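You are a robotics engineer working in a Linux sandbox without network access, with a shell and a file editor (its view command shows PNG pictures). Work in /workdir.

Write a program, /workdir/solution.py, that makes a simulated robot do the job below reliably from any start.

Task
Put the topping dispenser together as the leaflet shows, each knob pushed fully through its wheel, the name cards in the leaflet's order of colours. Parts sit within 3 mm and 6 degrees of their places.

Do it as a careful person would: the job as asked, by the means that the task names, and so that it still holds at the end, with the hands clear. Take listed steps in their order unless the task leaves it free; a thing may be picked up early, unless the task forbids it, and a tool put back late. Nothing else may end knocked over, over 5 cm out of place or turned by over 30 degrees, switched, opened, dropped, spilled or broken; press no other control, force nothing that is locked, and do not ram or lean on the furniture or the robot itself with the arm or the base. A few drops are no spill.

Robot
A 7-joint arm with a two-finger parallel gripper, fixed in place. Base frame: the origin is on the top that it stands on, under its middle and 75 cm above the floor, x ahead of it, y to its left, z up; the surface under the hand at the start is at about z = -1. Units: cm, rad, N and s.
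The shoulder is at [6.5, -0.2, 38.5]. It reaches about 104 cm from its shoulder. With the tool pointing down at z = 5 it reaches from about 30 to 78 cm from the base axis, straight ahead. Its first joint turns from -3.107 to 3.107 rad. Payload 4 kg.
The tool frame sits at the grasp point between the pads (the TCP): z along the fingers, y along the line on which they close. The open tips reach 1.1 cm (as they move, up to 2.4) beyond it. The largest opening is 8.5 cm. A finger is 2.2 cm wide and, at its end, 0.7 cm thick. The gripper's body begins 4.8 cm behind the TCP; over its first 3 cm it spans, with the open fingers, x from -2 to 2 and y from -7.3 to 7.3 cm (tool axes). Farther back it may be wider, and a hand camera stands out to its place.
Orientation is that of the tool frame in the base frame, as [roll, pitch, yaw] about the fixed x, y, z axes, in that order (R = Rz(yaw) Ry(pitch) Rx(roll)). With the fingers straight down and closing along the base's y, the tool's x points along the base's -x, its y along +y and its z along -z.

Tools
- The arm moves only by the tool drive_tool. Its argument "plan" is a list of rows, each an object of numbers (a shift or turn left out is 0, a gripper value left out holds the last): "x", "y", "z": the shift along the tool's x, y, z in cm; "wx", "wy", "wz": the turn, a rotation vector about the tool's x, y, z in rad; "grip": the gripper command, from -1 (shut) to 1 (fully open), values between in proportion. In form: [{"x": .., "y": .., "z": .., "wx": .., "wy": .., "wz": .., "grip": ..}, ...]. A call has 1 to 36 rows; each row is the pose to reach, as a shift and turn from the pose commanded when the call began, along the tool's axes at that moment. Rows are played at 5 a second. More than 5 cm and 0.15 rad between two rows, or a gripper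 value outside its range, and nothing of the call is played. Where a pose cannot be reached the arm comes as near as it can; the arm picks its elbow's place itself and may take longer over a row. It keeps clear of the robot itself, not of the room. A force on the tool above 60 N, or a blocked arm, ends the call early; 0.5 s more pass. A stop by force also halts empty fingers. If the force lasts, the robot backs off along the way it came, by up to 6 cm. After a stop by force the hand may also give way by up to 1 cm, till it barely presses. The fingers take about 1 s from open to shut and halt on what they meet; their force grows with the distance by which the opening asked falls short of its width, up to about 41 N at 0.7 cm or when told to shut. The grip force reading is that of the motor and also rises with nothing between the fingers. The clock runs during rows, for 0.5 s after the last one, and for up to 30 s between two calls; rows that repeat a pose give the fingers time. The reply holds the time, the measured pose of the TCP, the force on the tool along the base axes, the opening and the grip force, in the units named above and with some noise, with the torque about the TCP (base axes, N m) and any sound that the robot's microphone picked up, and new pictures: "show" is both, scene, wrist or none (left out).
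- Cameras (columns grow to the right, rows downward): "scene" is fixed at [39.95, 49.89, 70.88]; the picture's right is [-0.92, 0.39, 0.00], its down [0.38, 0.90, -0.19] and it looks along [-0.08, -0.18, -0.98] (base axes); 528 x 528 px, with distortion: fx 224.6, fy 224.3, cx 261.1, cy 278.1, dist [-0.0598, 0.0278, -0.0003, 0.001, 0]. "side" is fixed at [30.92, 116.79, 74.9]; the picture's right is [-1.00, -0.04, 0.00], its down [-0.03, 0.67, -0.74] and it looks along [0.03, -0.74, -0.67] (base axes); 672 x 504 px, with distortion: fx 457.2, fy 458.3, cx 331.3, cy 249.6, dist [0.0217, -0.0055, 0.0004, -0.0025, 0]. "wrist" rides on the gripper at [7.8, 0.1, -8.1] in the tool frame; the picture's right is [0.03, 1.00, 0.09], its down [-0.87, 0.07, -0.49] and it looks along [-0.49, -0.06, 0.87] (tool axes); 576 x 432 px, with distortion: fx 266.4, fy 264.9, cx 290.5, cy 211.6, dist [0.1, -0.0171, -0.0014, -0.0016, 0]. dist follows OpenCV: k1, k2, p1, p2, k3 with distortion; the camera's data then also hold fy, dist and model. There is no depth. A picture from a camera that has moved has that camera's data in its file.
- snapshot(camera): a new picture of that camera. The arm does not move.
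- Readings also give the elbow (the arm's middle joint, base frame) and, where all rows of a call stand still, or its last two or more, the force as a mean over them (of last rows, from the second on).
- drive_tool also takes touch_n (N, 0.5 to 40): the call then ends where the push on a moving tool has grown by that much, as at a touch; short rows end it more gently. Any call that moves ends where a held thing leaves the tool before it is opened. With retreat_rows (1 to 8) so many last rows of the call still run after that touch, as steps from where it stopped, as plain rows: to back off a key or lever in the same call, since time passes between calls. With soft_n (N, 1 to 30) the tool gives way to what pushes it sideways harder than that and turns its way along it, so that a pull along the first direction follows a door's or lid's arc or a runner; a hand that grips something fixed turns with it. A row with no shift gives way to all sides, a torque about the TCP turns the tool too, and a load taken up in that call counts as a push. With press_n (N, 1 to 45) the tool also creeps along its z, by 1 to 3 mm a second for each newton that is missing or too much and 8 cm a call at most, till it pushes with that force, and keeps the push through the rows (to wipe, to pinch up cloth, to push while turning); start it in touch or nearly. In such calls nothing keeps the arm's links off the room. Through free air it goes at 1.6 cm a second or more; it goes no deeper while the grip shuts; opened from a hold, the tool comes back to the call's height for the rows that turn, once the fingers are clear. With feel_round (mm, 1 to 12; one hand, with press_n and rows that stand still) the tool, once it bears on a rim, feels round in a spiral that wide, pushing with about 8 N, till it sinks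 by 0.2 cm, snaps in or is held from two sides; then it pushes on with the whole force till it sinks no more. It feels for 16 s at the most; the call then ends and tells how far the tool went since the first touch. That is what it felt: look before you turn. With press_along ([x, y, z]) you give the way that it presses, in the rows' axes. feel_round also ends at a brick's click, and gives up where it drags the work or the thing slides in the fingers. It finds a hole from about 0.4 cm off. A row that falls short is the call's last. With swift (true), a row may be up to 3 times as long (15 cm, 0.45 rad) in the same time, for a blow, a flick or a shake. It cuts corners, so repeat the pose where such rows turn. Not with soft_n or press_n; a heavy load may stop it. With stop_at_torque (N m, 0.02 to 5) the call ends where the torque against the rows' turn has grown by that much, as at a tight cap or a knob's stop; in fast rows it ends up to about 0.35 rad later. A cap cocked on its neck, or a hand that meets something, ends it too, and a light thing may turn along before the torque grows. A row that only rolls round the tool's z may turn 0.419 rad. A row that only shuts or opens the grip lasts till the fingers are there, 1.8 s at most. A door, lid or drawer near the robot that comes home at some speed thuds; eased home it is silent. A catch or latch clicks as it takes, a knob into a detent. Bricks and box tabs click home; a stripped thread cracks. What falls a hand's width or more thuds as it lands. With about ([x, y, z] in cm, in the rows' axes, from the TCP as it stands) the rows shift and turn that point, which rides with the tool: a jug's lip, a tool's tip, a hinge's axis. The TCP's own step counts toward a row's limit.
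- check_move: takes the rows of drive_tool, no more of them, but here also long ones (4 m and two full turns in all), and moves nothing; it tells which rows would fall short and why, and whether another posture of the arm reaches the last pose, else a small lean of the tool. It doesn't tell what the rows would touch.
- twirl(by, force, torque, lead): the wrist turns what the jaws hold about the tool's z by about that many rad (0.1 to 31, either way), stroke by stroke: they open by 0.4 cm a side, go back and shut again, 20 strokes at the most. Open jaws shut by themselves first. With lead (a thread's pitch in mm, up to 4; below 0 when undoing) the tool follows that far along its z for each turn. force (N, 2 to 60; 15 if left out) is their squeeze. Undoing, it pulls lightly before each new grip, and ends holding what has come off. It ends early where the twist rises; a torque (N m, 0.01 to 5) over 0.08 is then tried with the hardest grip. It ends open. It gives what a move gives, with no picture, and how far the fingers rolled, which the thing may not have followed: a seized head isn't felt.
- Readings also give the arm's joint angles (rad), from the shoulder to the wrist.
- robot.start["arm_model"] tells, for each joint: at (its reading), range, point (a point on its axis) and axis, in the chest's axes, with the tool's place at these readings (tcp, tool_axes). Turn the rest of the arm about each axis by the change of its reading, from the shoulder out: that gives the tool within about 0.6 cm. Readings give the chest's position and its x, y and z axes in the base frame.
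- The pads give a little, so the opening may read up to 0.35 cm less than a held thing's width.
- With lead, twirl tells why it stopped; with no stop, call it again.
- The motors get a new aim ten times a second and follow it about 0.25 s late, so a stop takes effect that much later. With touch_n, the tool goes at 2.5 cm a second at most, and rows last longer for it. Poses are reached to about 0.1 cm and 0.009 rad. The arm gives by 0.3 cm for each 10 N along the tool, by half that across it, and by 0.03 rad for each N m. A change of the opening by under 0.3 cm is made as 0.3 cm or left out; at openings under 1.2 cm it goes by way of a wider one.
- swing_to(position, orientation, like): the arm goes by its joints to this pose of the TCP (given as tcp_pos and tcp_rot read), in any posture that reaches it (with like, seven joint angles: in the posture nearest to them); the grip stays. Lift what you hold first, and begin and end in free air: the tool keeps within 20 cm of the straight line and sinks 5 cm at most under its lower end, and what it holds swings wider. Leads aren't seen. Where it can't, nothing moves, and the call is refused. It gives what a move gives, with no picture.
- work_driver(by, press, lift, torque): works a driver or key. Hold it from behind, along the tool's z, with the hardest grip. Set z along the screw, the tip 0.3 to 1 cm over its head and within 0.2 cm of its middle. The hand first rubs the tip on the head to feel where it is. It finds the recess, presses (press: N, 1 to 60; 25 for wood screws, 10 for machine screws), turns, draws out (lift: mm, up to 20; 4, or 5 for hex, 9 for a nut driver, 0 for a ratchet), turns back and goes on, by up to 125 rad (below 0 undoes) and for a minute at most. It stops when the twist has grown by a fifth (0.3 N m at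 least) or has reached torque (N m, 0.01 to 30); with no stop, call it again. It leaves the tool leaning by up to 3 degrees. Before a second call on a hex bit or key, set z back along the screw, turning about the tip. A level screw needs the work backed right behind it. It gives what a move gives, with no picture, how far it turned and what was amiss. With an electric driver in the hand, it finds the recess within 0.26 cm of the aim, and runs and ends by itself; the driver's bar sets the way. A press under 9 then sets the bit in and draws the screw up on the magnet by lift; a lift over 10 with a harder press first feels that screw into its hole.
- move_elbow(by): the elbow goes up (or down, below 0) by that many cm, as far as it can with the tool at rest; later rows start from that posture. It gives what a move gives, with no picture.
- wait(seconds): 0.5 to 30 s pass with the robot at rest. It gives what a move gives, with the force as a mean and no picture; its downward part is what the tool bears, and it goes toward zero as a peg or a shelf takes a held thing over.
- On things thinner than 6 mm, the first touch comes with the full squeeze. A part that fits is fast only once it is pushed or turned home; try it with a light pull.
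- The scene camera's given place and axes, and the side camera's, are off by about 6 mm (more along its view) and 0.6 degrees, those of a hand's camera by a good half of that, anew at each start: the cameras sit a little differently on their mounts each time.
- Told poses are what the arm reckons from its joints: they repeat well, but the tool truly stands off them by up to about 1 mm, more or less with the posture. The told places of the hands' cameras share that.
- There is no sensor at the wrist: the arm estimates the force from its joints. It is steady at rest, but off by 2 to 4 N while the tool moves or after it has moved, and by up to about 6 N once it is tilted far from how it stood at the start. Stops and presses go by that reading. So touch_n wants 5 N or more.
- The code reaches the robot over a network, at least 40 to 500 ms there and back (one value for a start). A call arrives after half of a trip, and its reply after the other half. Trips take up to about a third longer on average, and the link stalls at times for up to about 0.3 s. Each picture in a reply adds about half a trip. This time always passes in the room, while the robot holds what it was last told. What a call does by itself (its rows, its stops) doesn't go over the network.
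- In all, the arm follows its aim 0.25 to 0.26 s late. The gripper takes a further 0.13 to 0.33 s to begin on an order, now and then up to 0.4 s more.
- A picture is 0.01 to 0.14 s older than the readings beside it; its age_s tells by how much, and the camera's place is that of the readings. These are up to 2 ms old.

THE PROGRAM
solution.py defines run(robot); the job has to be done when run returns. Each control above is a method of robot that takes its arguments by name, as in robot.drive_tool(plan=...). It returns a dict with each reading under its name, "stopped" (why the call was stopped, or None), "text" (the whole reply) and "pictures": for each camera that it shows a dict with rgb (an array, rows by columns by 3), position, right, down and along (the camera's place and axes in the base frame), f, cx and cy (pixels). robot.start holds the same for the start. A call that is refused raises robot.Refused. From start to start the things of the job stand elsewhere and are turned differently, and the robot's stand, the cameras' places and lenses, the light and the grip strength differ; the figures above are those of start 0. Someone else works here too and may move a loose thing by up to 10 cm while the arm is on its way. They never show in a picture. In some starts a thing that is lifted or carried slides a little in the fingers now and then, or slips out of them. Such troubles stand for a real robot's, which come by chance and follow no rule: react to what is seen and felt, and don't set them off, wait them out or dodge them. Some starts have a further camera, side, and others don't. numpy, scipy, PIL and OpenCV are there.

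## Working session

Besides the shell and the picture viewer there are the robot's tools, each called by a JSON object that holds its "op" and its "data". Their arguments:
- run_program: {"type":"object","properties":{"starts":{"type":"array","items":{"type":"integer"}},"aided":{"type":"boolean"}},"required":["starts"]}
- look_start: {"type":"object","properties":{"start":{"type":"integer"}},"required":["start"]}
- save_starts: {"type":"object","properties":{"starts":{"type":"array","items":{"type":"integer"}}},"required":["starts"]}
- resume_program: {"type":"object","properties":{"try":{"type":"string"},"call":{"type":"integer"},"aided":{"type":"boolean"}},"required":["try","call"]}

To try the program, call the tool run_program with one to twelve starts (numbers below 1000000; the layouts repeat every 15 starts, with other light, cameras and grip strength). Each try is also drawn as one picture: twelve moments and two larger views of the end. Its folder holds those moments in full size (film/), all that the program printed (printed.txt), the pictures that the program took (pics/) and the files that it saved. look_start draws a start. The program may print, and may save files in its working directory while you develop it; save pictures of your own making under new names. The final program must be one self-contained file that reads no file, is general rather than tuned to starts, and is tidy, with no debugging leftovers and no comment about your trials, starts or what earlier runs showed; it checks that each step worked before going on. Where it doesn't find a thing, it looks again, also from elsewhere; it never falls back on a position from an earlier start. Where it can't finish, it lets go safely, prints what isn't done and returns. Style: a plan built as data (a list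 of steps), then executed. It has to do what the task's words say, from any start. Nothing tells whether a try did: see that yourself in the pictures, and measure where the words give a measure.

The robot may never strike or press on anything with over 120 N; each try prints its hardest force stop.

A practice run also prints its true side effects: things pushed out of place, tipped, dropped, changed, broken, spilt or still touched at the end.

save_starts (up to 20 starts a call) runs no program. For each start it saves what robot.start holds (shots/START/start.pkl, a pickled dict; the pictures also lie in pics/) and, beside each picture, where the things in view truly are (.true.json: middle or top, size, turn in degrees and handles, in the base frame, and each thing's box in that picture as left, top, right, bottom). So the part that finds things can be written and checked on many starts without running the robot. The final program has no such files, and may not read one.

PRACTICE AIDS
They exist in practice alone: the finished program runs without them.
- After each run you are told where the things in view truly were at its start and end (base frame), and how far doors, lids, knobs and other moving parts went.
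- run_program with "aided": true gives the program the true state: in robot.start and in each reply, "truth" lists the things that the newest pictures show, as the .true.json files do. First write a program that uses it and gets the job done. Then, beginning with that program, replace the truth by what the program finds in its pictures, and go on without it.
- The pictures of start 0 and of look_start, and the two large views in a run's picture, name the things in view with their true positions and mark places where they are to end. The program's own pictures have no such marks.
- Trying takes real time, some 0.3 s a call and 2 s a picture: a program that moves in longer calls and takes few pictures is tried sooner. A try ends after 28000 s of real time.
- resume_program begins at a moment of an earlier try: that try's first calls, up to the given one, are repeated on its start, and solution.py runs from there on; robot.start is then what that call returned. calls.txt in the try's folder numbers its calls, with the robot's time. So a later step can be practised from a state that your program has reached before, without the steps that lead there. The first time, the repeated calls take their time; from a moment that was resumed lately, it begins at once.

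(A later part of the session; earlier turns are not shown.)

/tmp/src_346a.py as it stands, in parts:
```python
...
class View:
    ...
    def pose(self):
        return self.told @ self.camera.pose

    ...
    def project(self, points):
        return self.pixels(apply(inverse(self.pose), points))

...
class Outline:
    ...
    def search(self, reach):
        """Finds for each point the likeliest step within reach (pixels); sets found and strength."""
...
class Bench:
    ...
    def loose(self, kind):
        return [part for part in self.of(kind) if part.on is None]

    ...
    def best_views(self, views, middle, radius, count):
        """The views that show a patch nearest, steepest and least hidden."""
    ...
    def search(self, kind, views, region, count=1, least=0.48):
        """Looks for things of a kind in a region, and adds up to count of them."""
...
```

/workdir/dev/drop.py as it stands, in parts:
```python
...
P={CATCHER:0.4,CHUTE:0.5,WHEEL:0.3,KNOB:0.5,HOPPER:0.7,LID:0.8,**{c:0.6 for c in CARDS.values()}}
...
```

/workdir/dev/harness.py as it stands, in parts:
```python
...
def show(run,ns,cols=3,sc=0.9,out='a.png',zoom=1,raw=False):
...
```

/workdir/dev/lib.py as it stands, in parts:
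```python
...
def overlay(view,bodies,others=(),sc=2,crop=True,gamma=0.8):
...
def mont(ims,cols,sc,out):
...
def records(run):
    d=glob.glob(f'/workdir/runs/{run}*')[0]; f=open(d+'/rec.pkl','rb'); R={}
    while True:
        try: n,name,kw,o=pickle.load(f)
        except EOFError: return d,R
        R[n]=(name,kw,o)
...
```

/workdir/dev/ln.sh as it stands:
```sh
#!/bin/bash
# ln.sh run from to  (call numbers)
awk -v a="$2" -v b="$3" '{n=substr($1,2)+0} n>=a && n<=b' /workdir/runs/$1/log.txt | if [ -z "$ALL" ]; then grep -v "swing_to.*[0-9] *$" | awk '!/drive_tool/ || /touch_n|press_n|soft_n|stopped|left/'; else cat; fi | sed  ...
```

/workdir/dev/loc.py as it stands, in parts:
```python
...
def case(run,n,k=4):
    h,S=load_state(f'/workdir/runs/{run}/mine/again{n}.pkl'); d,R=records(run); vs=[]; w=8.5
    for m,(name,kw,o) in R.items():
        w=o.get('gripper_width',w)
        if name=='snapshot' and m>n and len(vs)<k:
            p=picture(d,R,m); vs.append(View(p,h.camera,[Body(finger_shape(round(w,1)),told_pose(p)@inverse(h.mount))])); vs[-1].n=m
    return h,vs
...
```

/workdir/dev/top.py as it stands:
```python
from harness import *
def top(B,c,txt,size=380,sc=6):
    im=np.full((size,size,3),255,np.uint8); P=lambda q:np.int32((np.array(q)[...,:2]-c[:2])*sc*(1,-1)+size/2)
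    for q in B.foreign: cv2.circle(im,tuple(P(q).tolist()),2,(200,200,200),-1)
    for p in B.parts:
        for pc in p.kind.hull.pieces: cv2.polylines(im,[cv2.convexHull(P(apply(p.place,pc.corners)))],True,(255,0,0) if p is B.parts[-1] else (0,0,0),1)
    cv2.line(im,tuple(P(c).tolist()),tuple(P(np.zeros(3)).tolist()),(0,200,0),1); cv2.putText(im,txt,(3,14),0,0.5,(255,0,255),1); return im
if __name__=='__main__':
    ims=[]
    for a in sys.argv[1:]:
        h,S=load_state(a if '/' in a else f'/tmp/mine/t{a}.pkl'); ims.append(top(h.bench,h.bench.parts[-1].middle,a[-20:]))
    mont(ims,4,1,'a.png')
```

```bash
cd /workdir/dev; cat > slips.py <<'E'
import glob,re
for f in sorted(glob.glob('/workdir/runs/*/log.txt')):
    L=open(f).read().split('\n'); take=None; drop=False; n=0; sl=[]
    for i,l in enumerate(L):
        if re.search(r'take (.*?) tilt',l): take=l; drop=False; n+=1; j=i
        if 'DROP' in l: drop=True
        if 'TROUBLE' in l and 'slipped' in l and not drop and take:
            mv=[x for x in L[j:i] if ('drive_tool' in x or 'swing_to' in x) and ' F ' in x]; k=[q for q,x in enumerate(mv) if "touch_n': 9" in x][0]
            sl.append((n,re.search(r'take (.*?) \[',take).group(1),[re.search(r' (\d+)s\]',x).group(1)+'s '+re.search(r'(\[[^\[]*\]) F',x).group(1) for x in [mv[k+1]]+mv[k+2:][-2:]]))
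    for s in sl: print(f.split('/')[3],n,re.sub(' +',' ',str(s)).replace("'",''))
E
python slips.py; grep -l "slipped" ../runs/0[012]*/printed.txt
```

```text
031_start32 23 (14, wheel, [1385s [51.29 -7.19 5.6 ], 1471s [51.28 -7.08 13. ], 1472s [51.2 -7.04 8.53]])
031_start32 23 (15, wheel, [1522s [ 57.89 -11.56 5.57], 1525s [ 57.9 -11.59 12.96], 1527s [54.77 5.1 17.33]])
032_start44 20 (8, knob, [608s [36.09 59.06 5.1 ], 659s [28.7 22.13 14.83], 663s [27.81 22.75 14.51]])
038_start38 27 (3, crumb catcher, [360s [41.34 32.9 3.18], 361s [41.36 32.9 5.73], 363s [43.7 35.22 13.04]])
038_start38 27 (14, knob, [1213s [42.03 56.66 5.28], 1266s [27.38 38.16 15.5 ], 1268s [27.22 37.11 14.9 ]])
038_start38 27 (15, knob, [1357s [29.58 39.17 12.07], 1409s [27.22 38.36 15.07], 1411s [26.38 38.82 14.66]])
038_start41 21 (11, knob, [870s [ 53.21 -18.23 4.5 ], 922s [53.86 1.63 12.98], 924s [53.92 1.65 8.86]])
038_start41 21 (12, knob, [935s [ 58.29 -14.36 4.5 ], 982s [53.95 1.74 18.01], 987s [54.04 1.61 10.42]])
039_start38 25 (9, knob, [708s [42.23 56.49 5.25], 714s [36.62 31.08 15.28], 719s [42.47 55.42 13.3 ]])
039_start38 25 (13, knob, [1004s [42.43 62.56 5.09], 1006s [42.49 62.55 7.54]])
039_start45 19 (8, wheel, [527s [36.46 77.19 3.02], 529s [36.46 77.16 5.52], 531s [36.47 77.15 7.99]])
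039_start45 19 (9, wheel, [565s [28.96 82.83 2.08], 571s [28.77 82.43 24.1 ], 575s [50.57 11.92 17.79]])
039_start45 19 (11, knob, [1042s [31.08 58.26 4.39], 1044s [31.06 58.26 6.88], 1046s [31.05 58.21 13.01]])
039_start46 23 (19, teal card, [1561s [36.55 61. 4.03], 1566s [36.57 61.08 23.98], 1569s [42.36 50.23 22.17]])
039_start47 20 (9, knob, [633s [67.25 20.43 5.37], 704s [40.87 9.15 15.08], 710s [39.7 8.54 15. ]])
040_start5 29 (2, crumb catcher, [301s [ 49.93 -20.63 2.16], 302s [ 50. -20.6 4.7]])
040_start6 5 (5, chute, [336s [58.62 44.06 5.09], 337s [58.61 44.11 7.59], 339s [58.59 44.13 18.04]])
041_start6 25 (17, lid, [1504s [ 27.33 -23.37 3.97], 1506s [ 27.39 -23.39 6.5 ], 1507s [ 27.34 -23.34 19.83]])
```

```bash
cd /workdir/dev; cat > tr.py <<'E'
from lib import *
def track(run,word,a,b):
    d,R=records(run); last=[]
    for n,(nm,kw,o) in R.items():
        if a<=n<=b and nm=='snapshot' and o.get('truth'):
            T=o['truth']; T=T['wrist'] if isinstance(T,dict) and 'wrist' in T else T; T=T['things'] if isinstance(T,dict) else T
            for t in T:
                if word in t['name'] and all(math.dist(t['centre'],c)>0.3 for c in last): last.append(t['centre']); print('  ',n,t['name'][-6:],t['centre'],t.get('yaw'),t.get('foot_top_z'))
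if __name__=='__main__':
    for a in sys.argv[1:]:
        r,w,x,y=a.split(':'); print(a); track(r,w,int(x),int(y))
E
python tr.py 041_start0:'g hopper':385:720 041_start1:'g hopper':585:640 041_start2:'g hopper':425:600 041_start3:'g hopper':545:600 041_start6:'g hopper':550:600 041_start7:'g hopper':610:760 041_start8:'g hopper':530:600
```

```text
041_start0:g hopper:385:720
   386 hopper [55.9, -3.0, 4.8] 91.0 [-1.0, 10.5]
   386 hopper [24.6, 38.3, 17.7] 103.0 [12.0, 23.5]
   393 hopper [56.0, -3.0, 7.2] 91.0 [1.5, 13.0]
   399 hopper [26.5, 28.0, 19.0] 102.0 [13.1, 24.8]
   401 hopper [26.6, 27.9, 20.3] 102.0 [14.2, 26.4]
   403 hopper [26.7, 27.9, 21.3] 102.0 [15.4, 27.1]
   407 hopper [26.6, 28.0, 21.6] 102.0 [15.7, 27.5]
   411 hopper [27.0, 27.9, 21.5] 102.0 [15.7, 27.4]
   448 hopper [52.1, -2.6, 7.7] -169.0 [1.9, 13.5]
   453 hopper [52.2, -2.7, 4.8] -169.0 [-1.0, 10.5]
   468 hopper [52.2, -2.7, 7.2] -168.0 [1.4, 13.0]
   683 hopper [140.3, 13.3, -70.7] -180.0 [-75.0, -66.4]
041_start1:g hopper:585:640
   586 hopper [52.4, -19.1, 5.5] 91.0 [-0.3, 11.2]
   586 hopper [38.7, -15.8, 5.5] 95.0 [-0.3, 11.2]
   590 hopper [52.3, -19.1, 7.9] 91.0 [2.2, 13.7]
   597 hopper [67.3, -64.1, -70.0] -114.0 [-74.3, -65.7]
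041_start2:g hopper:425:600
   425 hopper [33.7, -33.9, 5.7] 60.0 [0.0, 11.5]
   425 hopper [23.5, -29.6, 5.7] 47.0 [0.0, 11.5]
   429 hopper [23.6, -29.6, 8.2] 47.0 [2.4, 14.0]
   436 hopper [42.5, -13.5, 5.2] 79.0 [0.0, 10.3]
   525 hopper [33.7, -34.0, 8.2] 60.0 [2.4, 13.9]
   529 hopper [42.4, 21.2, 22.2] 46.0 [16.5, 28.0]
   534 hopper [42.5, 21.3, 18.7] 46.0 [12.9, 24.4]
041_start3:g hopper:545:600
   547 hopper [53.3, -22.7, 5.7] 75.0 [0.0, 11.5]
   547 hopper [35.5, -21.6, 5.7] 96.0 [0.0, 11.5]
   551 hopper [35.5, -21.7, 8.1] 96.0 [2.4, 13.9]
   557 hopper [57.2, -24.1, 5.7] 85.0 [0.0, 11.5]
   557 hopper [46.5, -21.9, 4.3] 79.0 [0.0, 8.6]
041_start6:g hopper:550:600
   551 hopper [36.1, -42.0, 5.6] 37.0 [-0.1, 11.4]
   551 hopper [37.1, 6.3, 18.6] 72.0 [12.8, 24.3]
041_start7:g hopper:610:760
   613 hopper [48.6, -24.5, 4.9] 62.0 [-0.8, 10.7]
   613 hopper [35.4, -22.5, 7.4] 87.0 [1.6, 13.2]
   620 hopper [35.4, -8.6, 6.2] 90.0 [0.5, 12.0]
   697 hopper [48.6, -24.5, 7.4] 61.0 [1.6, 13.2]
   701 hopper [33.0, 26.1, 21.5] 82.0 [15.7, 27.4]
   706 hopper [33.0, 26.2, 17.9] 82.0 [12.1, 23.6]
041_start8:g hopper:530:600
   530 hopper [20.2, 35.1, 18.6] 114.0 [12.8, 24.3]
   530 hopper [37.4, -18.0, 5.6] 74.0 [-0.1, 11.4]
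   534 hopper [37.4, -18.0, 8.1] 73.0 [2.3, 13.9]
   540 hopper [56.4, -22.3, 4.2] 85.0 [-0.1, 8.5]
```

```bash
cd /workdir/dev; ALL=1 ./ln.sh 041_start0 674 684; python - <<'E'
from harness import *
d,R=records('041_start0'); S=[n for n in R if R[n][0]=='snapshot' and 668<n<690]; print(S)
show('',[('041_start0',n) for n in S[:4]]+[('041_start2',436),('041_start3',557),('041_start7',620),('041_start8',540),('041_start1',597)],raw=True,sc=0.85)
E
```

```text
[674 3 t9 [56.28 -1.84 9.82] F [-1.6, -0.3, 0.0] w 2.58 0.2 
[675 2 [56.27 -1.84 9.86] F [-1.5, -0.1, 0.7] w 0.27 35.9 
[676 5 [56.28 -1.84 12.31] F [-2.1, 0.0, -1.3] w 0.27 35.8 
[677 held 0.63 0.05 0 0 / 0.2 0 -0.1
[678 2 [56.28 -1.79 19.87] F [-0.6, -1.7, -2.2] w 0.27 36.0 
[678 DROP hopper [56.3 -1.8 19.9] fall 10.0
[679 4 [56.32 -1.85 19.89] F [-0.7, -1.7, -0.3] w 0.8 0 
[680 5 [56.31 -1.85 19.87] F [-0.8, -1.7, -0.3] w 0 33.1 
[680 TROUBLE in go it slipped out of the fingers
[681 2 [56.31 -1.85 19.87] F [-0.7, -1.7, -0.3] w 1.22 0 
[681 look_again [56.3 -1.8 19.9]
[682 swing_to 0 [54.38 3.15 23.04] F [-0.4, -1.1, -1.6] w 1.22 0 
[684 swing_to 0 [61.71 -7.09 22.47] F [0.5, 1.1, -0.7] w 1.22 0.1 
[670, 673, 677, 683, 685, 687, 689]
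```

View /workdir/v/a.png

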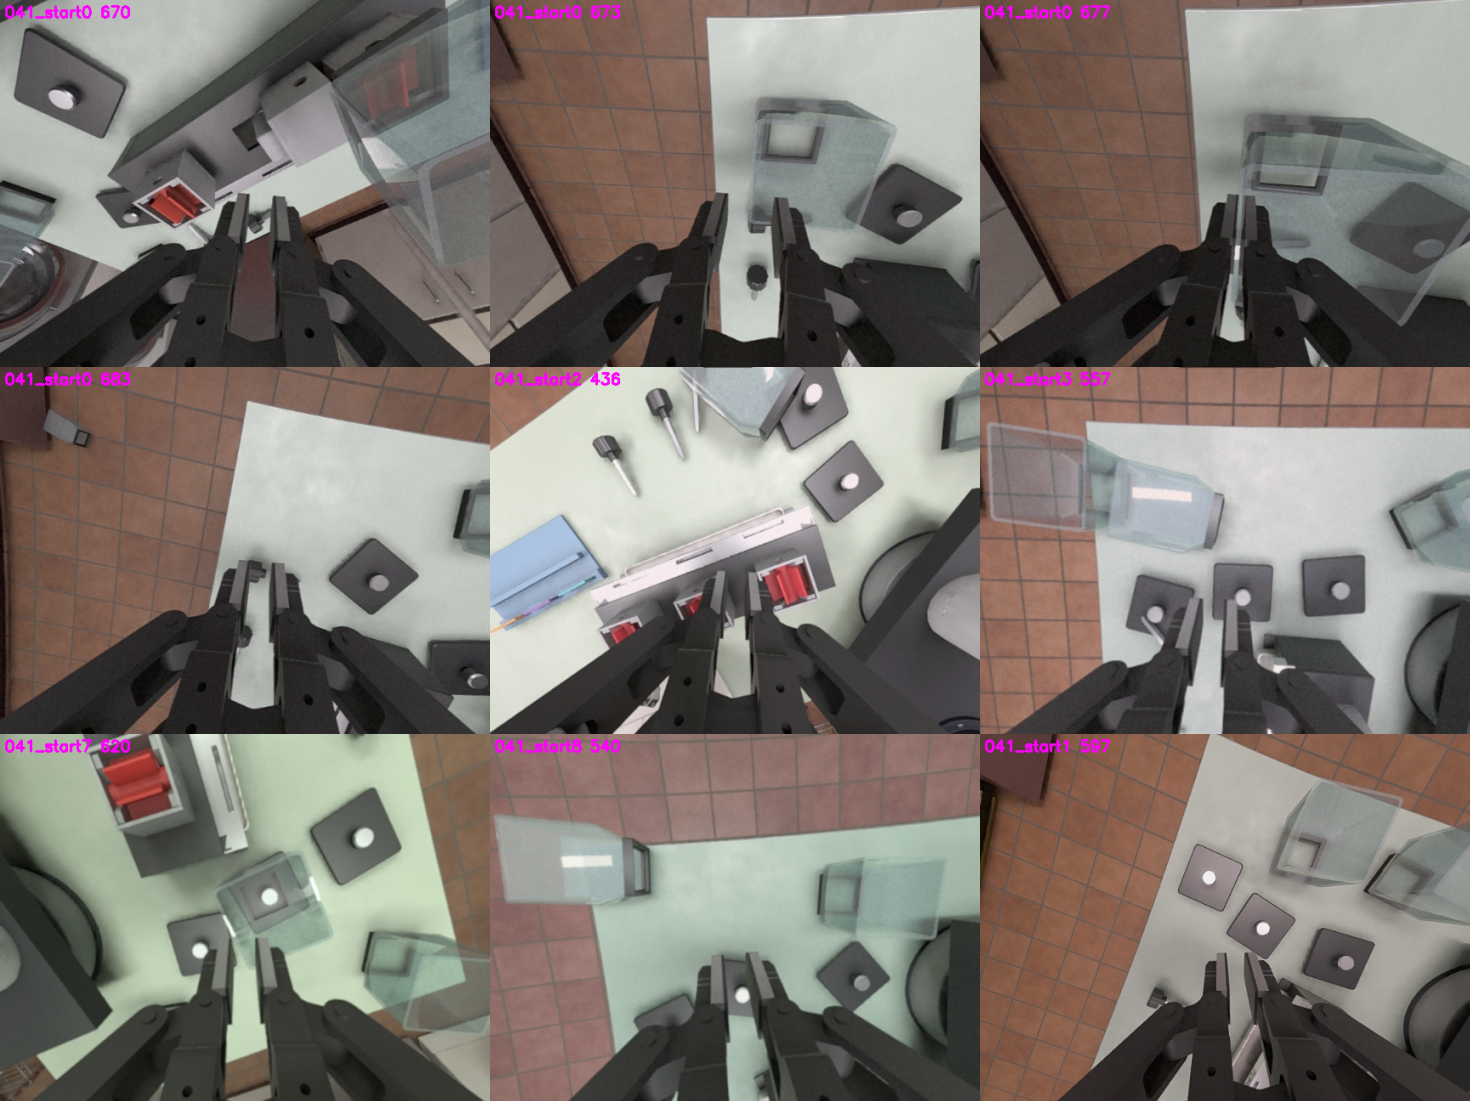

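```bash
cd /workdir/dev; grep -h "DROP .* card" ../runs/041*/log.txt | cut -d']' -f2,3 | tr '\n' ';'; cat > cases.py <<'E'
from loc import *
from top import top
def cases(L,cols=6,r=9):
    ims=[]
    for run,n,name in L:
        h,vs=case(run,n); B=h.bench; P=B.loose(KINDS[name]) if isinstance(name,str) else None
        p=P[-1].middle if P else np.array(name)
        if P: B.parts.remove(P[-1]); B.parts.append(P[-1]); print(run,n,name,p.round(1),P[-1].pose[2,:3].round(2),round(B.table,2))
        v=B.best_views(vs,p,3,1)[0]; c=v.project(p); sc=125/(v.focal[0]*r/np.linalg.norm(p-v.pose[:3,3]))
        ims+=[cv2.getRectSubPix(overlay(v,P[-1:] if P else [],B.parts,sc=sc,crop=False),(250,250),tuple(np.float32(c*sc).tolist())),top(B,p,f'{run[4:]} {n}',250,5)]
    mont(ims,cols,1,'a.png')
E
python - <<'E'
from cases import *
cases([('041_start0',1003,'orange card'),('041_start0',1061,'purple card'),('041_start0',1143,'teal card'),('041_start7',1386,'orange card'),('041_start8',917,'purple card'),('041_start8',985,'teal card'),('041_start3',826,(46.6,-22.2,1.7)),('041_start7',1420,'purple card'),('041_start3',341,'chute'),('041_start2',742,'hopper'),('041_start7',818,'hopper'),('041_start1',130,(26.4,35.3,11.1))])
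E
```

```text
 DROP orange card [33.9 34.4 30. ] fall 27.1; DROP purple card [24.7 53.6 30. ] fall 27.1; DROP teal card [29.9 49.  24. ] fall 21.0; DROP orange card [36.3 53.4 20.4] fall 16.7; DROP purple card [34.  22.4 36. ] fall 32.4; DROP teal card [36.3 56.8 30. ] fall 26.2; DROP orange card [66.6 36.9  6.8] fall 2.8; DROP purple card [62.2 30.8  6.8] fall 2.9; DROP purple card [36.5 34.  35.9] fall 31.9; DROP purple card [56.4 22.2 24.6] fall 20.9; DROP teal card [59.3 29.2 22.1] fall 18.2; DROP orange card [35.7 14.1 29.9] fall 26.7; DROP purple card [31.6 48.1 36.1] fall 32.3; DROP teal card [29.2 40.5 18. ] fall 14.3;041_start0 1003 orange card [36.2 36.5 -0.9] [-0.  1. -0.] -1.13
041_start0 1061 purple card [25.4 50.9 -0.8] [-0.01  1.   -0.  ] -1.13
041_start0 1143 teal card [30.7 50.5 -0.9] [-0.01  1.    0.01] -1.13
041_start7 1386 orange card [40.9  1.8 -0.7] [ 0.    1.   -0.01] -0.91
041_start8 917 purple card [29.6 63.5  0. ] [-0.    1.    0.01] -0.19
041_start8 985 teal card [33.8 35.5 -0. ] [ 0.  1. -0.] -0.19
041_start7 1420 purple card [33.5 39.4  1.2] [-0.  0.  1.] -0.91
041_start3 341 chute [8.4 8.3 2.8] [-1.  0.  0.] -0.06
041_start2 742 hopper [ 5.6  9.2 16.1] [-0.49 -0.49  0.72] -0.06
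041_start7 818 hopper [ 6.  10.9  6.7] [ 0.02  0.18 -0.98] -0.91Traceback (most recent call last):
  File "<stdin>", line 2, in <module>
  File "/workdir/dev/cases.py", line 6, in cases
    h,vs=case(run,n); B=h.bench; P=B.loose(KINDS[name]) if isinstance(name,str) else None
         ~~~~^^^^^^^
  File "/workdir/dev/loc.py", line 3, in case
    h,S=load_state(f'/workdir/runs/{run}/mine/again{n}.pkl'); d,R=records(run); vs=[]; w=8.5
        ~~~~~~~~~~^^^^^^^^^^^^^^^^^^^^^^^^^^^^^^^^^^^^^^^^^^
  File "/workdir/dev/harness.py", line 12, in load_state
    S=pickle.load(open(f,'rb')); B=Bench(); B.parts=[Part(KINDS[n],p) for n,p,_,_ in S['parts']]; B.table=S['table']; B.spots=S.get('spots',[]); B.foreign=S.get('foreign',B.foreign)
                  ~~~~^^^^^^^^
FileNotFoundError: [Errno 2] No such file or directory: '/workdir/runs/041_start1/mine/again130.pkl'
```

```bash
cd /workdir/dev; ls ../runs/041_start1/mine/again* | xargs -n1 basename | tr '\n' ' '; python - <<'E'
from cases import *
cases([('041_start0',1003,'orange card'),('041_start0',1061,'purple card'),('041_start0',1143,'teal card'),('041_start7',1386,'orange card'),('041_start8',917,'purple card'),('041_start8',985,'teal card'),('041_start3',826,(46.6,-22.2,1.7)),('041_start7',1420,'purple card'),('041_start3',341,'chute'),('041_start2',742,'hopper'),('041_start7',818,'hopper')])
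E
```

```text
again1077.pkl again1089.pkl again139.pkl again223.pkl again334.pkl again485.pkl again501.pkl again550.pkl again595.pkl again728.pkl again767.pkl again807.pkl again839.pkl again892.pkl again922.pkl again942.pkl again986.pkl again997.pkl 041_start0 1003 orange card [36.2 36.5 -0.9] [-0.  1. -0.] -1.13
041_start0 1061 purple card [25.4 50.9 -0.8] [-0.01  1.   -0.  ] -1.13
041_start0 1143 teal card [30.7 50.5 -0.9] [-0.01  1.    0.01] -1.13
041_start7 1386 orange card [40.9  1.8 -0.7] [ 0.    1.   -0.01] -0.91
041_start8 917 purple card [29.6 63.5  0. ] [-0.    1.    0.01] -0.19
041_start8 985 teal card [33.8 35.5 -0. ] [ 0.  1. -0.] -0.19
041_start7 1420 purple card [33.5 39.4  1.2] [-0.  0.  1.] -0.91
041_start3 341 chute [8.4 8.3 2.8] [-1.  0.  0.] -0.06
041_start2 742 hopper [ 5.6  9.2 16.1] [-0.49 -0.49  0.72] -0.06
041_start7 818 hopper [ 6.  10.9  6.7] [ 0.02  0.18 -0.98] -0.91
```

```bash
cd /workdir; wc -l src/*.py; ls; ls runs 2>/dev/null | tail -20; cat dev/mk.py
```

```text
   105 src/a_base.py
   118 src/b_shape.py
   122 src/c_parts.py
   417 src/d_view.py
   162 src/e_arm.py
   161 src/f_kinds.py
   276 src/g_bench.py
   136 src/h_hand.py
   217 src/i_survey.py
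   163 src/j_choice.py
   426 src/k_job.py
    76 src/l_run.py
  2379 total
dev
pics
runs
shots
solution.py
src
start0
v
039_start45
039_start46
039_start47
039_start48
040_start0
040_start1
040_start2
040_start3
040_start4
040_start5
040_start6
040_start7
041_start0
041_start1
041_start2
041_start3
041_start4
041_start6
041_start7
041_start8
"""mk.py [final] : self-contained solution, instrumented unless final"""
import sys,glob,re
src=''.join(open(f).read() for f in sorted(glob.glob('/workdir/src/*.py')))
def cut(f,name):
    s=open('/workdir/dev/'+f).read(); m=re.search(r'^(def|class) '+name+r'\b.*?(?=^\S)',s+'\nX',re.S|re.M) ; a=m.start(); b=re.search(r'^\S',s[a+1:].split('\n',1)[1]+'\nX',re.M).start()
    return s[a:s.index('\n',a)+1+b]
if 'final' not in sys.argv:
    src+='\nimport os,pickle,time,traceback\nnp.set_printoptions(precision=3,suppress=True,linewidth=170)\n'+cut('lib.py','Proxy')+''.join(cut('harness.py',n) for n in ('fmt','save_state','instrument'))+'''
_run=run
def run(robot):
  global r
  r=Proxy(robot); r.colours=None; instrument(r)
  try: _run(r)
  except Exception as e:
    r.say(traceback.format_exc()); print(repr(e))
'''
if 'drop' in sys.argv: src+=open('/workdir/dev/drop.py').read()
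open('/workdir/solution.py','w').write(src)
```

```bash
cd /workdir; cat src/k_job.py
```

```text
# ----------------------------------------------------------------------------------------------
# Fitting one part
# ----------------------------------------------------------------------------------------------

@dataclass(frozen=True)
class Step:
    kind: Kind
    bay: int = None  # without a bay, the parts of the kind are only laid within reach
    needs: tuple = ()  # the kinds that have to be in its bay before it

    def __str__(self):
        return self.kind.name + {None: "s within reach", -1: " (left)", 0: " (middle)", 1: " (right)"}[self.bay]


PROBES = [(0, 0), (0, 0), (1, 0), (-1, 0), (0, 1), (0, -1), (1.5, 1), (-1.5, -1), (1.5, -1), (-1.5, 1)]
STROKES = np.tile([1, 1, 0, -1, -1, 0], 4) / 3, np.tile([1, 2, 3, 2, 1, 0, -1, -2, -3, -2, -1, 0], 2) / 3  # short, full
FROM_THE_FRONT = [(0, 1, -0.8), (1, 1, -0.8), (-1, 1, -0.8)]
FROM_ABOVE = [(0.7, 0.1, -1), (-0.7, 0.1, -1), (0, 0.1, -1)]


def shortfalls(kind):
    """How a part may stand off its seat: offsets, each with its spread in cm and degrees. The first is none."""
    out, hole = kind.outward, shift(y=KNOB_SHOULDER)
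    offsets = [(frame(short * out), cm, degrees) for short, cm, degrees in ((0, 0.08, 1), (0.4, 0.25, 4), (0.9, 0.3, 5))]
    if kind.pushes:
        offsets += [(frame(short * out), 0.4, 2) for short in np.arange(1.7, 8.5, 0.9)]
    if kind is KNOB:
        offsets += [(hole @ turn(X, droop * DEG) @ inverse(hole) @ frame(short * out), 0.3, 4)
                    for short in np.arange(1.6, 5.3, 0.7) for droop in (0, 12, 24)]
    return offsets


class Fitter:
    def __init__(self, hand):
        self.hand, self.arm, self.bench = hand, hand.arm, hand.bench
        self.origins = {}  # where parts lay before they were taken

    def advance(self, step):
        """Does the next thing that a step needs. True once it is seen to be done."""
        if step.bay is None:
            return self.free_up(step.kind)
        part = self.bench.fitted(step.kind, step.bay) or self.adopt(step)
        if part is None:
            self.fetch(step)
        elif not self.inspect(step, part):
            self.bench.parts.remove(part)
            raise Trouble("it doesn't show in its place")
        elif self.bench.seated(part):
            return True
        elif step.kind.twist:
            self.push_on(step, part)
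        elif step.kind.pushes:
            self.push_home(step, part)
        else:
            self.release(part)
            raise Trouble("it doesn't sit in its place")
        return False

    def adopt(self, step):
        """Takes a loose part as put in, if it lies so that a push will bring it home."""
        for part in self.bench.loose(step.kind) if step.kind.pushes else ():
            seat = self.bench.seat(step.kind, step.bay)
            x, y, z, _, _, yaw = difference(seat, part.place @ nearest_twin(step.kind, part.place, seat))
            if abs(x) < 0.8 and -8 < y < 1 and abs(z) < 0.7 and abs(yaw) < 8 * DEG:
                self.bench.parts.remove(part)
                self.bench.add(part, step.bay)
                return part
        return None

    def fetch(self, step):
        """Takes a part and puts it in, or lays it down so that it can be."""
        if step.kind is CATCHER:  # in the hand it will hide the stand
            stand = self.bench.stand
            self.see_stand([self.hand.look_at(stand.middle, 24, along(stand.pose[:3, :3] @ FROM_THE_FRONT[0]))])
        loose, target = self.bench.loose(step.kind), self.target(step)
        if not loose:
            raise Trouble("it wasn't found")
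        in_the_way = [part for part in loose if part.corners[:, 2].min() > self.bench.table + 5]
        chooser = Chooser(self.bench, in_the_way or loose)
        transfer = (chooser.transfer(target) or chooser.unblock(target)
                    or chooser.detour(lambda part: Chooser(self.bench, [part]).transfer(target), step.kind.rests))
        if transfer is None:
            raise Trouble("no grasp brings it there", chooser.parts[0].middle)
        self.take(transfer)
        if not transfer.target.final:
            return self.lay_down(transfer.target.pose @ transfer.twin)
        self.bring(step, transfer.twin, transfer.grasp)
        (self.work_in if step.kind.twist else self.insert)(step, transfer.twin)
        self.let_go(step)
        if step.kind.pushes:
            self.push_home(step, transfer.part)

    def free_up(self, kind):
        """Lays down elsewhere a part that the arm couldn't reach past the hoppers. True if there is none."""
        def reachable(part):
            return Chooser(self.bench.built_up(), [part]).transfer(Target(part.place, 0.3 * Z))

        for part in self.bench.loose(kind):
            transfer = not reachable(part) and Chooser(self.bench, [part]).detour(reachable, kind.rests[:1])
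            if transfer:
                self.take(transfer)
                self.lay_down(transfer.target.pose @ transfer.twin)
                return False
        return True

    def look_into(self, step, spot):
        """Sees whether a small part that was lost at a spot near its place has stayed in it, or part way in."""
        bench, kind = self.bench, step.kind
        if step.bay in BAYS and kind is not CATCHER and bench.missing(kind) and not bench.fitted(kind, step.bay):
            part = Part(kind, bench.seat(kind, step.bay))
            bench.add(part, step.bay)
            with contextlib.suppress(Trouble):
                if math.dist(spot[:2], part.middle[:2]) < 12 and self.inspect(step, part):
                    return
            bench.parts.remove(part)

    def target(self, step):
        seat = self.bench.seat(step.kind, step.bay)
        return Target(seat @ frame(step.kind.short), seat[:3, :3] @ step.kind.way_in, twist=step.kind.twist)

    def tool_for(self, step, twin, standoff=None):
        """The tool pose that has the held part at its target, or free of its host by a standoff."""
        target = self.target(step)
        offset = 0 if standoff is None else target.offset(standoff)
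        return moved(target.pose @ twin @ inverse(self.hand.held.pose), offset)

    @staticmethod
    def release(part):
        part.ride(None)
        part.bay = None

    # Seeing

    def see_held(self, view):
        """Finds how the held part sits between the fingers: much as before, or slid down and swung round."""
        def belief(aside, down, degrees):
            return Belief(part, (aside, 0.03, down), (0.4, degrees, 0.4), pads)

        part, before, others = self.hand.held, self.hand.held.pose, self.bench.parts
        sinking = unit(-view.riders[0].pose[2, :3] * (1, 0, 1))
        pads = frame(1.3 * Z, np.c_[np.cross(Y, sinking), Y, sinking])
        slid, guesses = belief(0.1, 0.3, 10), []
        outcomes = [(refit([view], belief(0.08, 0.015, 2), others, 10), part.pose)]
        if outcomes[0][0] < 0.6 or apart(inverse(before), inverse(part.pose))[0] > 0.08:
            for swing, slide in itertools.product(range(-24, 25, 6), (0.1, 0.7)):
                part.pose = pads @ shift(z=slide) @ turn(Y, swing * DEG) @ inverse(pads) @ before
                guesses.append((seek([view], belief(0.2, 0.3, 3), others, 24), part.pose))
            for _, part.pose in ranked(guesses)[:4]:
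                seek([view], belief(0.1, 0.15, 2), others, 10)
                outcomes.append((fit([(view, part)], [slid], others) - 0.06, part.pose))
        agreement, part.pose = ranked(outcomes)[0]
        if agreement < 0.3:
            part.pose = before
            raise Trouble("it can't be made out between the fingers")
        return agreement

    def see_stand(self, views):
        bench, stand, before = self.bench, self.bench.stand, self.bench.stand.pose
        stand.pose = frame((*before[:2, 3], bench.table)) @ turn(Z, heading(before))
        agreement = refit(views, Belief(stand, (0.2, 0.2, 0.01), (0.05, 0.05, 0.7)), bench.parts)
        if agreement < 0.35:
            stand.pose = before
            if sum(len(Outline(view, stand, bench.parts).points) for view in views) > 100:
                raise Trouble("the stand isn't where it was", stand.middle)
        return agreement

    def see_host(self, views, step):
        """Finds the stand, and the part on it that takes the step's."""
        agreement, host = self.see_stand(views), self.bench.host(step.kind, step.bay)
        if host is not self.bench.stand:
            self.bench.snug(host)
            belief = Belief(host, (0.1, 0.1, 0.01), (0.15, 0.15, 1.5))
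            agreement = refit(views, belief, self.bench.parts, 8)
            if agreement < self.bench.SURE:
                host.pose = belief.pose
        return agreement

    def see_both(self, step):
        view = self.hand.look()
        self.see_held(view)
        return self.see_host([view], step)

    def see_wheel(self, views, wheel):
        """How well a fitted wheel shows, and how far it has spun on its axle."""
        outcomes = []
        for spin in range(-24, 25, 12):
            self.bench.reseat(wheel, (0, 0, 0, 0, spin * DEG, 0))
            outcomes.append((refit(views, Belief(wheel, (0.02, 0.1, 0.02), (0.5, 5, 0.5)), self.bench.parts), wheel.pose))
        agreement, wheel.pose = ranked(outcomes)[0]
        return agreement, wrapped(self.bench.off_seat(wheel)[4], 60 * DEG)

    def see_knob_and_chute(self, step):
        """Follows the held knob and its chute as they yield to a push.

        Returns how far the knob is short of its seat, by how many degrees the chute leans back,
        and by how many the knob points above the chute's axle.
        """
        bench, view, knob = self.bench, self.hand.look(), self.hand.held
        chute = bench.host(KNOB, step.bay)
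        with contextlib.suppress(Trouble):
            self.see_stand([view])
        bench.reseat(chute, 0.7 * bench.off_seat(chute))
        for belief in (Belief(chute, (0.1, 0.1, 0.03), (3, 0.5, 1.5), chute.pose @ shift(0, 2.8, SPIGOT)),
                       Belief(knob, (0.1, 0.005, 0.1), (2, 0.3, 1), shift(z=1.8))):
            if refit([view], belief, bench.parts) < 0.35:
                belief.thing.pose = belief.pose
        inside = inverse(bench.seat(KNOB, step.bay)) @ knob.place
        return -inside[1, 3], -bench.off_seat(chute)[3] / DEG, inside[2, 1] / DEG

    def measure(self, step, part, views):
        """How well a part that was put in shows, at its seat or on its way there."""
        bench, outcomes = self.bench, []
        self.see_host(views, step)
        spin = self.see_wheel(views, part)[1] if part.kind is WHEEL else bench.off_seat(part)[4] * (part.kind is KNOB)
        for k, (offset, cm, degrees) in enumerate(shortfalls(step.kind)):
            bench.reseat(part, difference(np.eye(4), offset @ turn(Y, spin)))
            belief = Belief(part, (cm, cm, cm / 2), degrees, part.pose @ frame(part.shape.middle))
            outcomes.append((refit(views, belief, bench.parts) - 0.04 * bool(k), part.pose))
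        agreement, part.pose = ranked(outcomes)[0]
        return agreement

    def inspect(self, step, part):
        """Looks at a part that was put in, from two sides at least. False if it doesn't show at all."""
        views, poses, start = [self.hand.look()], [self.arm.pose], part.pose
        for direction in FROM_ABOVE if step.kind is KNOB else FROM_THE_FRONT:
            part.pose = start
            views.append(self.hand.look_at(part.middle, 22, unlike(poses, self.bench.stand.pose[:3, :3] @ direction)))
            poses.append(self.arm.pose)
            seen = self.measure(step, part, views) > 0.4
            if seen and self.bench.seated(part):
                break
        return seen

    # Taking and letting go

    def grip(self, part, grasp):
        arm, hand, bench = self.arm, self.hand, self.bench
        arm.set_opening(grasp.opening)
        planned = part.place @ grasp.pose
        hand.go(backed(planned))
        agreement = bench.settle(part, [hand.look()], 0.015)
        tool = part.place @ grasp.pose
        cm, rad = apart(planned, tool)
        bench.parts.remove(part)
        if agreement < bench.SURE or cm > 0.7 or rad > 0.15:
            raise Trouble("it isn't where it was", part.middle)
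        if arm.follow([backed(tool, HOVER - 1.5), tool], touch_n=9):
            arm.close_on(grasp.width, part.kind.squeeze)
        if not arm.holding:
            self.withdraw(grasp.opening)
            raise Trouble("the fingers didn't close on it")
        part.pose, hand.held = inverse(nudged(grasp.pose, difference(tool, arm.pose) * (1, 0, 1, 0, 1, 0))), part

    def take(self, transfer):
        self.grip(transfer.part, transfer.grasp)
        if transfer.part.kind in (CATCHER, *ON_TRAY):
            self.origins = {transfer.part: [Target(self.arm.pose @ transfer.part.pose, 0.3 * Z, final=False)]}
        self.arm.follow([moved(self.arm.aim, LIFT * Z)], 0.8, rest=1)
        self.see_held(self.hand.look())

    def withdraw(self, opening):
        self.arm.set_opening(opening)
        self.arm.follow([backed(self.arm.aim, cm) for cm in (1, 2.5, HOVER)], 2.5, rest=1)

    def let_go(self, step=None):
        """Leaves the held part where it is: on the table, or as the part of a step."""
        part, self.hand.held = self.hand.held, None
        part.pose, part.on = self.arm.pose @ part.pose, None
        self.bench.add(part, step and step.bay)
        self.withdraw(self.arm.opening + 0.35 if step and step.kind.twist else release_opening(self.arm.opening))

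    def lay_down(self, pose):
        tool = pose @ inverse(self.hand.held.pose)
        self.hand.go(moved(tool, STANDOFF * Z))
        with contextlib.suppress(Trouble):
            self.see_held(self.hand.look())
        tool = pose @ inverse(self.hand.held.pose)
        self.arm.follow([moved(tool, 1.7 * Z), tool], 0.4, touch_n=8)
        self.let_go()

    def put_aside(self):
        """Puts the held part back, or on a free place of the table; failing that, down where it is."""
        part, room = self.hand.held, self.bench.room()
        here = Part(part.kind, self.arm.pose @ part.pose)
        places = (table_places(self.bench, here, rest) for rest in (*part.kind.rests, here.pose))
        for target in itertools.chain(self.origins.get(part, ()), *places):
            for twin in sorted(part.kind.twins, key=lambda twin: tilt(target.pose @ twin @ inverse(part.pose))):
                tool, offset = target.pose @ twin @ inverse(part.pose), target.offset(STANDOFF)
                if effort(tool, offset) < math.inf and crowding(tool, offset, self.arm.opening + 0.7, room) < math.inf:
                    return self.lay_down(target.pose @ twin)
        self.arm.follow([moved(self.arm.pose, (self.bench.table - self.hand.lowest(self.arm.pose)) * Z)], 0.4, touch_n=6)
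        self.let_go()

    # Putting in

    def bring(self, step, twin, grasp):
        """Carries the held part to just before its place, and lines it up there by sight."""
        def checked(standoff):
            tool = self.tool_for(step, twin, standoff)
            if effort(tool, 0) == math.inf or self.bench.room().hand_gap(tool, arm.opening) < -0.1 \
                    or difference(grasp.pose, inverse(hand.held.pose))[2] < -step.kind.slack:
                raise Trouble("it has slid too far in the fingers")
            return tool

        hand, arm = self.hand, self.arm
        hand.go(checked(STANDOFF), lambda: self.see_stand([hand.look()]))
        for _ in range(3):
            self.see_both(step)
            tool = checked(step.kind.standoff)
            cm, rad = apart(arm.pose, tool)
            if cm < 0.15 and rad < 0.02:
                break
            if not arm.follow([self.tool_for(step, twin, STANDOFF), tool], rest=1, touch_n=9):
                arm.follow([self.tool_for(step, twin, STANDOFF)], rest=1)
            arm.sync()

    def insert(self, step, twin):
        """Leads the part in; where it meets a rim, it looks again and tries a little to one side."""
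        arm, inward = self.arm, -unit(self.target(step).way_out)
        aside = unit(np.cross(inward, arm.pose[:3, 0]))
        for probe in 1.3 * step.kind.play * np.array(PROBES) @ (np.cross(inward, aside), aside):
            entry, end = (moved(self.tool_for(step, twin, standoff), probe) for standoff in (0.4, None))
            arm.follow([entry], 1, rest=1)
            arm.follow([end], 0.2, touch_n=8)
            if apart(arm.pose, end)[0] < 0.3:
                return
            arm.follow([entry, self.tool_for(step, twin, step.kind.standoff)], 0.5, rest=1)
            arm.sync()
            self.see_both(step)
        raise Trouble("it didn't go in")

    def work_in(self, step, twin):
        """Sets a knob's tip into the hole, sees that the chute hasn't given way to it, and drives it home."""
        for _ in range(3):
            before = self.target(step).pose
            self.arm.follow([self.tool_for(step, twin, -0.45)], 0.15, rest=1)
            if self.see_both(step) > self.bench.SURE and apart(before, self.target(step).pose)[0] < 0.2:
                return self.drive_home(step, twin)
            self.arm.follow([self.tool_for(step, twin, 0.8)], 0.15, rest=1)
            self.see_both(step)
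            self.arm.follow([self.tool_for(step, twin, 0.5)], rest=1)
        raise Trouble("its tip didn't find the hole")

    def drive_home(self, step, twin):
        """Pushes a knob through its tight holes, turning it to and fro so that a light push is enough.

        The arm's give tells the push. The knob has to bear down meanwhile, or it would tip the chute, and the hand
        dips by as much as the knob then yields between the pads. At the end it leans away, to keep off the chute.
        """
        def tool(depth, angle, dip=0.0, down=0.05):
            return (bench.stand.pose @ seat @ shift(0, depth + KNOB_HEAD, -down) @ turn(X, -dip * DEG)
                    @ shift(y=-KNOB_HEAD) @ turn(Y, angle) @ grasp)

        def reached():
            return difference(bench.stand.pose @ seat, arm.pose @ inverse(grasp))[1]

        def free(angle):
            return strain(joints_for(tool(-1, angle))) < math.inf and room.hand_gap(tool(-1, angle), arm.opening) > 0

        arm, bench, room, grasp = self.arm, self.bench, self.bench.room(), twin @ inverse(self.hand.held.pose)
        seat = inverse(bench.stand.pose) @ bench.seat(KNOB, step.bay)
        ends = [[0, *itertools.takewhile(free, np.linspace(0, side * KNOB.twist, 12)[1:])][-1] for side in (-1, 1)]
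        short, give, dip, extra, lean, stalls = -reached(), 0.0, 1.0, 0.0, 0.0, 0
        while stalls < 9 and reached() < 0.8:
            depth, strokes = reached(), STROKES[int(short > 0.3 or stalls % 2)]
            gives = np.linspace(give, min(give + 0.35 * (lean < 5), 0.6 + 0.02 * stalls), len(strokes))
            dips = np.linspace(dip, np.interp(short, (0.2, 0.33, 0.9, 2.2), (-2, 3 + extra, 3 + extra, 4.5 + extra)), len(strokes))
            arm.follow([tool(depth + give, angle, dip, 0.05 + 0.45 * give + clamp(0.1 * (lean - 1.5), 0, 0.25))
                        for give, angle, dip in zip(gives, np.interp(strokes, (-1, 0, 1), (ends[0], 0, ends[1])), dips)], rest=1)
            gain = reached() - depth
            give, dip = max(gives[-1] - gain, 0), dips[-1]
            short, lean, kink = self.see_knob_and_chute(step)
            extra = clamp(extra + 0.5 * (kink - 2.5), 0, 5)
            if short < -0.05 or short < 0.12 + 0.02 * stalls and gain < 0.1 and give > 0.4:
                break
            if gain < 0.05:
                stalls += 1
                give *= bool(stalls % 3)
        self.line_up_wheel(step, functools.partial(tool, reached() + 0.1, dip=dip), ends)

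    def line_up_wheel(self, step, tool, ends):
        """Turns the held knob till two vanes of its wheel stand equally high again."""
        wheel, angle = self.bench.fitted(WHEEL, step.bay), 0.0
        for _ in range(4):
            self.arm.follow([tool(angle)], 0.2, rest=1)
            view = self.hand.look()
            with contextlib.suppress(Trouble):
                self.see_host([view], step)
            agreement, off = self.see_wheel([view], wheel)
            if agreement < self.bench.SURE or abs(off) < 2.5 * DEG:
                break
            angle = clamp(angle - off, *ends)
        self.arm.follow([tool(angle - clamp(angle, -4 * DEG, 4 * DEG))])

    def push_on(self, step, knob):
        """Takes hold of a knob that is part way in, and drives it further."""
        bench, target, spin = self.bench, self.target(step), self.bench.off_seat(knob)[4]
        x, y, z = apply(inverse(knob.place) @ target.pose, KNOB_SHOULDER * Y)
        knob.pose, short = knob.pose @ shift(x, 0, z) @ turn(Y, -spin), y - KNOB_SHOULDER
        self.release(knob)
        transfer = Chooser(bench.without([bench.host(KNOB, step.bay)]), [knob]).transfer(target)
        if transfer is None or math.hypot(x, z) > 0.5 or y > KNOB_TIP - 0.3:
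            bench.parts.remove(knob)
            raise Trouble("it can't be driven further")
        opening = clamp(transfer.grasp.width + short, transfer.grasp.width + 0.4, transfer.grasp.opening)
        self.grip(knob, replace(transfer.grasp, opening=opening))
        self.arm.follow([target.pose @ shift(y=-short) @ transfer.twin @ inverse(knob.pose)], 0.2, rest=1)
        self.drive_home(step, transfer.twin)
        self.let_go(step)

    def push_home(self, step, part):
        """Pushes a part the rest of the way with the shut fingers."""
        arm, room, seat = self.arm, self.bench.room(part), self.bench.seat(step.kind, step.bay)
        arm.set_opening(0)
        back = seat[:3, 1] * (min(step.kind.short[1], self.bench.off_seat(part)[1]) - 1.0)
        poke = min(step.kind.pushes, key=lambda poke: effort(seat @ poke, back) + crowding(seat @ poke, back, 0, room)
                   + 0.05 * np.abs(joints_for(seat @ poke) - arm.joints).max())
        self.hand.go(backed(moved(seat @ poke, back), 3))
        self.see_stand([self.hand.look()])
        seat = self.bench.seat(step.kind, step.bay)
        arm.follow([moved(seat @ poke, back)], touch_n=9)
        arm.follow([seat @ shift(y=0.08) @ poke], 0.25, touch_n=9)
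        self.bench.reseat(part, difference(seat, arm.pose @ inverse(poke)) * (0, 1, 0, 0, 0, 0))
        clear = moved(arm.pose, -seat[:3, 1])
        arm.follow([clear, backed(clear, 5)], 2.5, rest=1)
```

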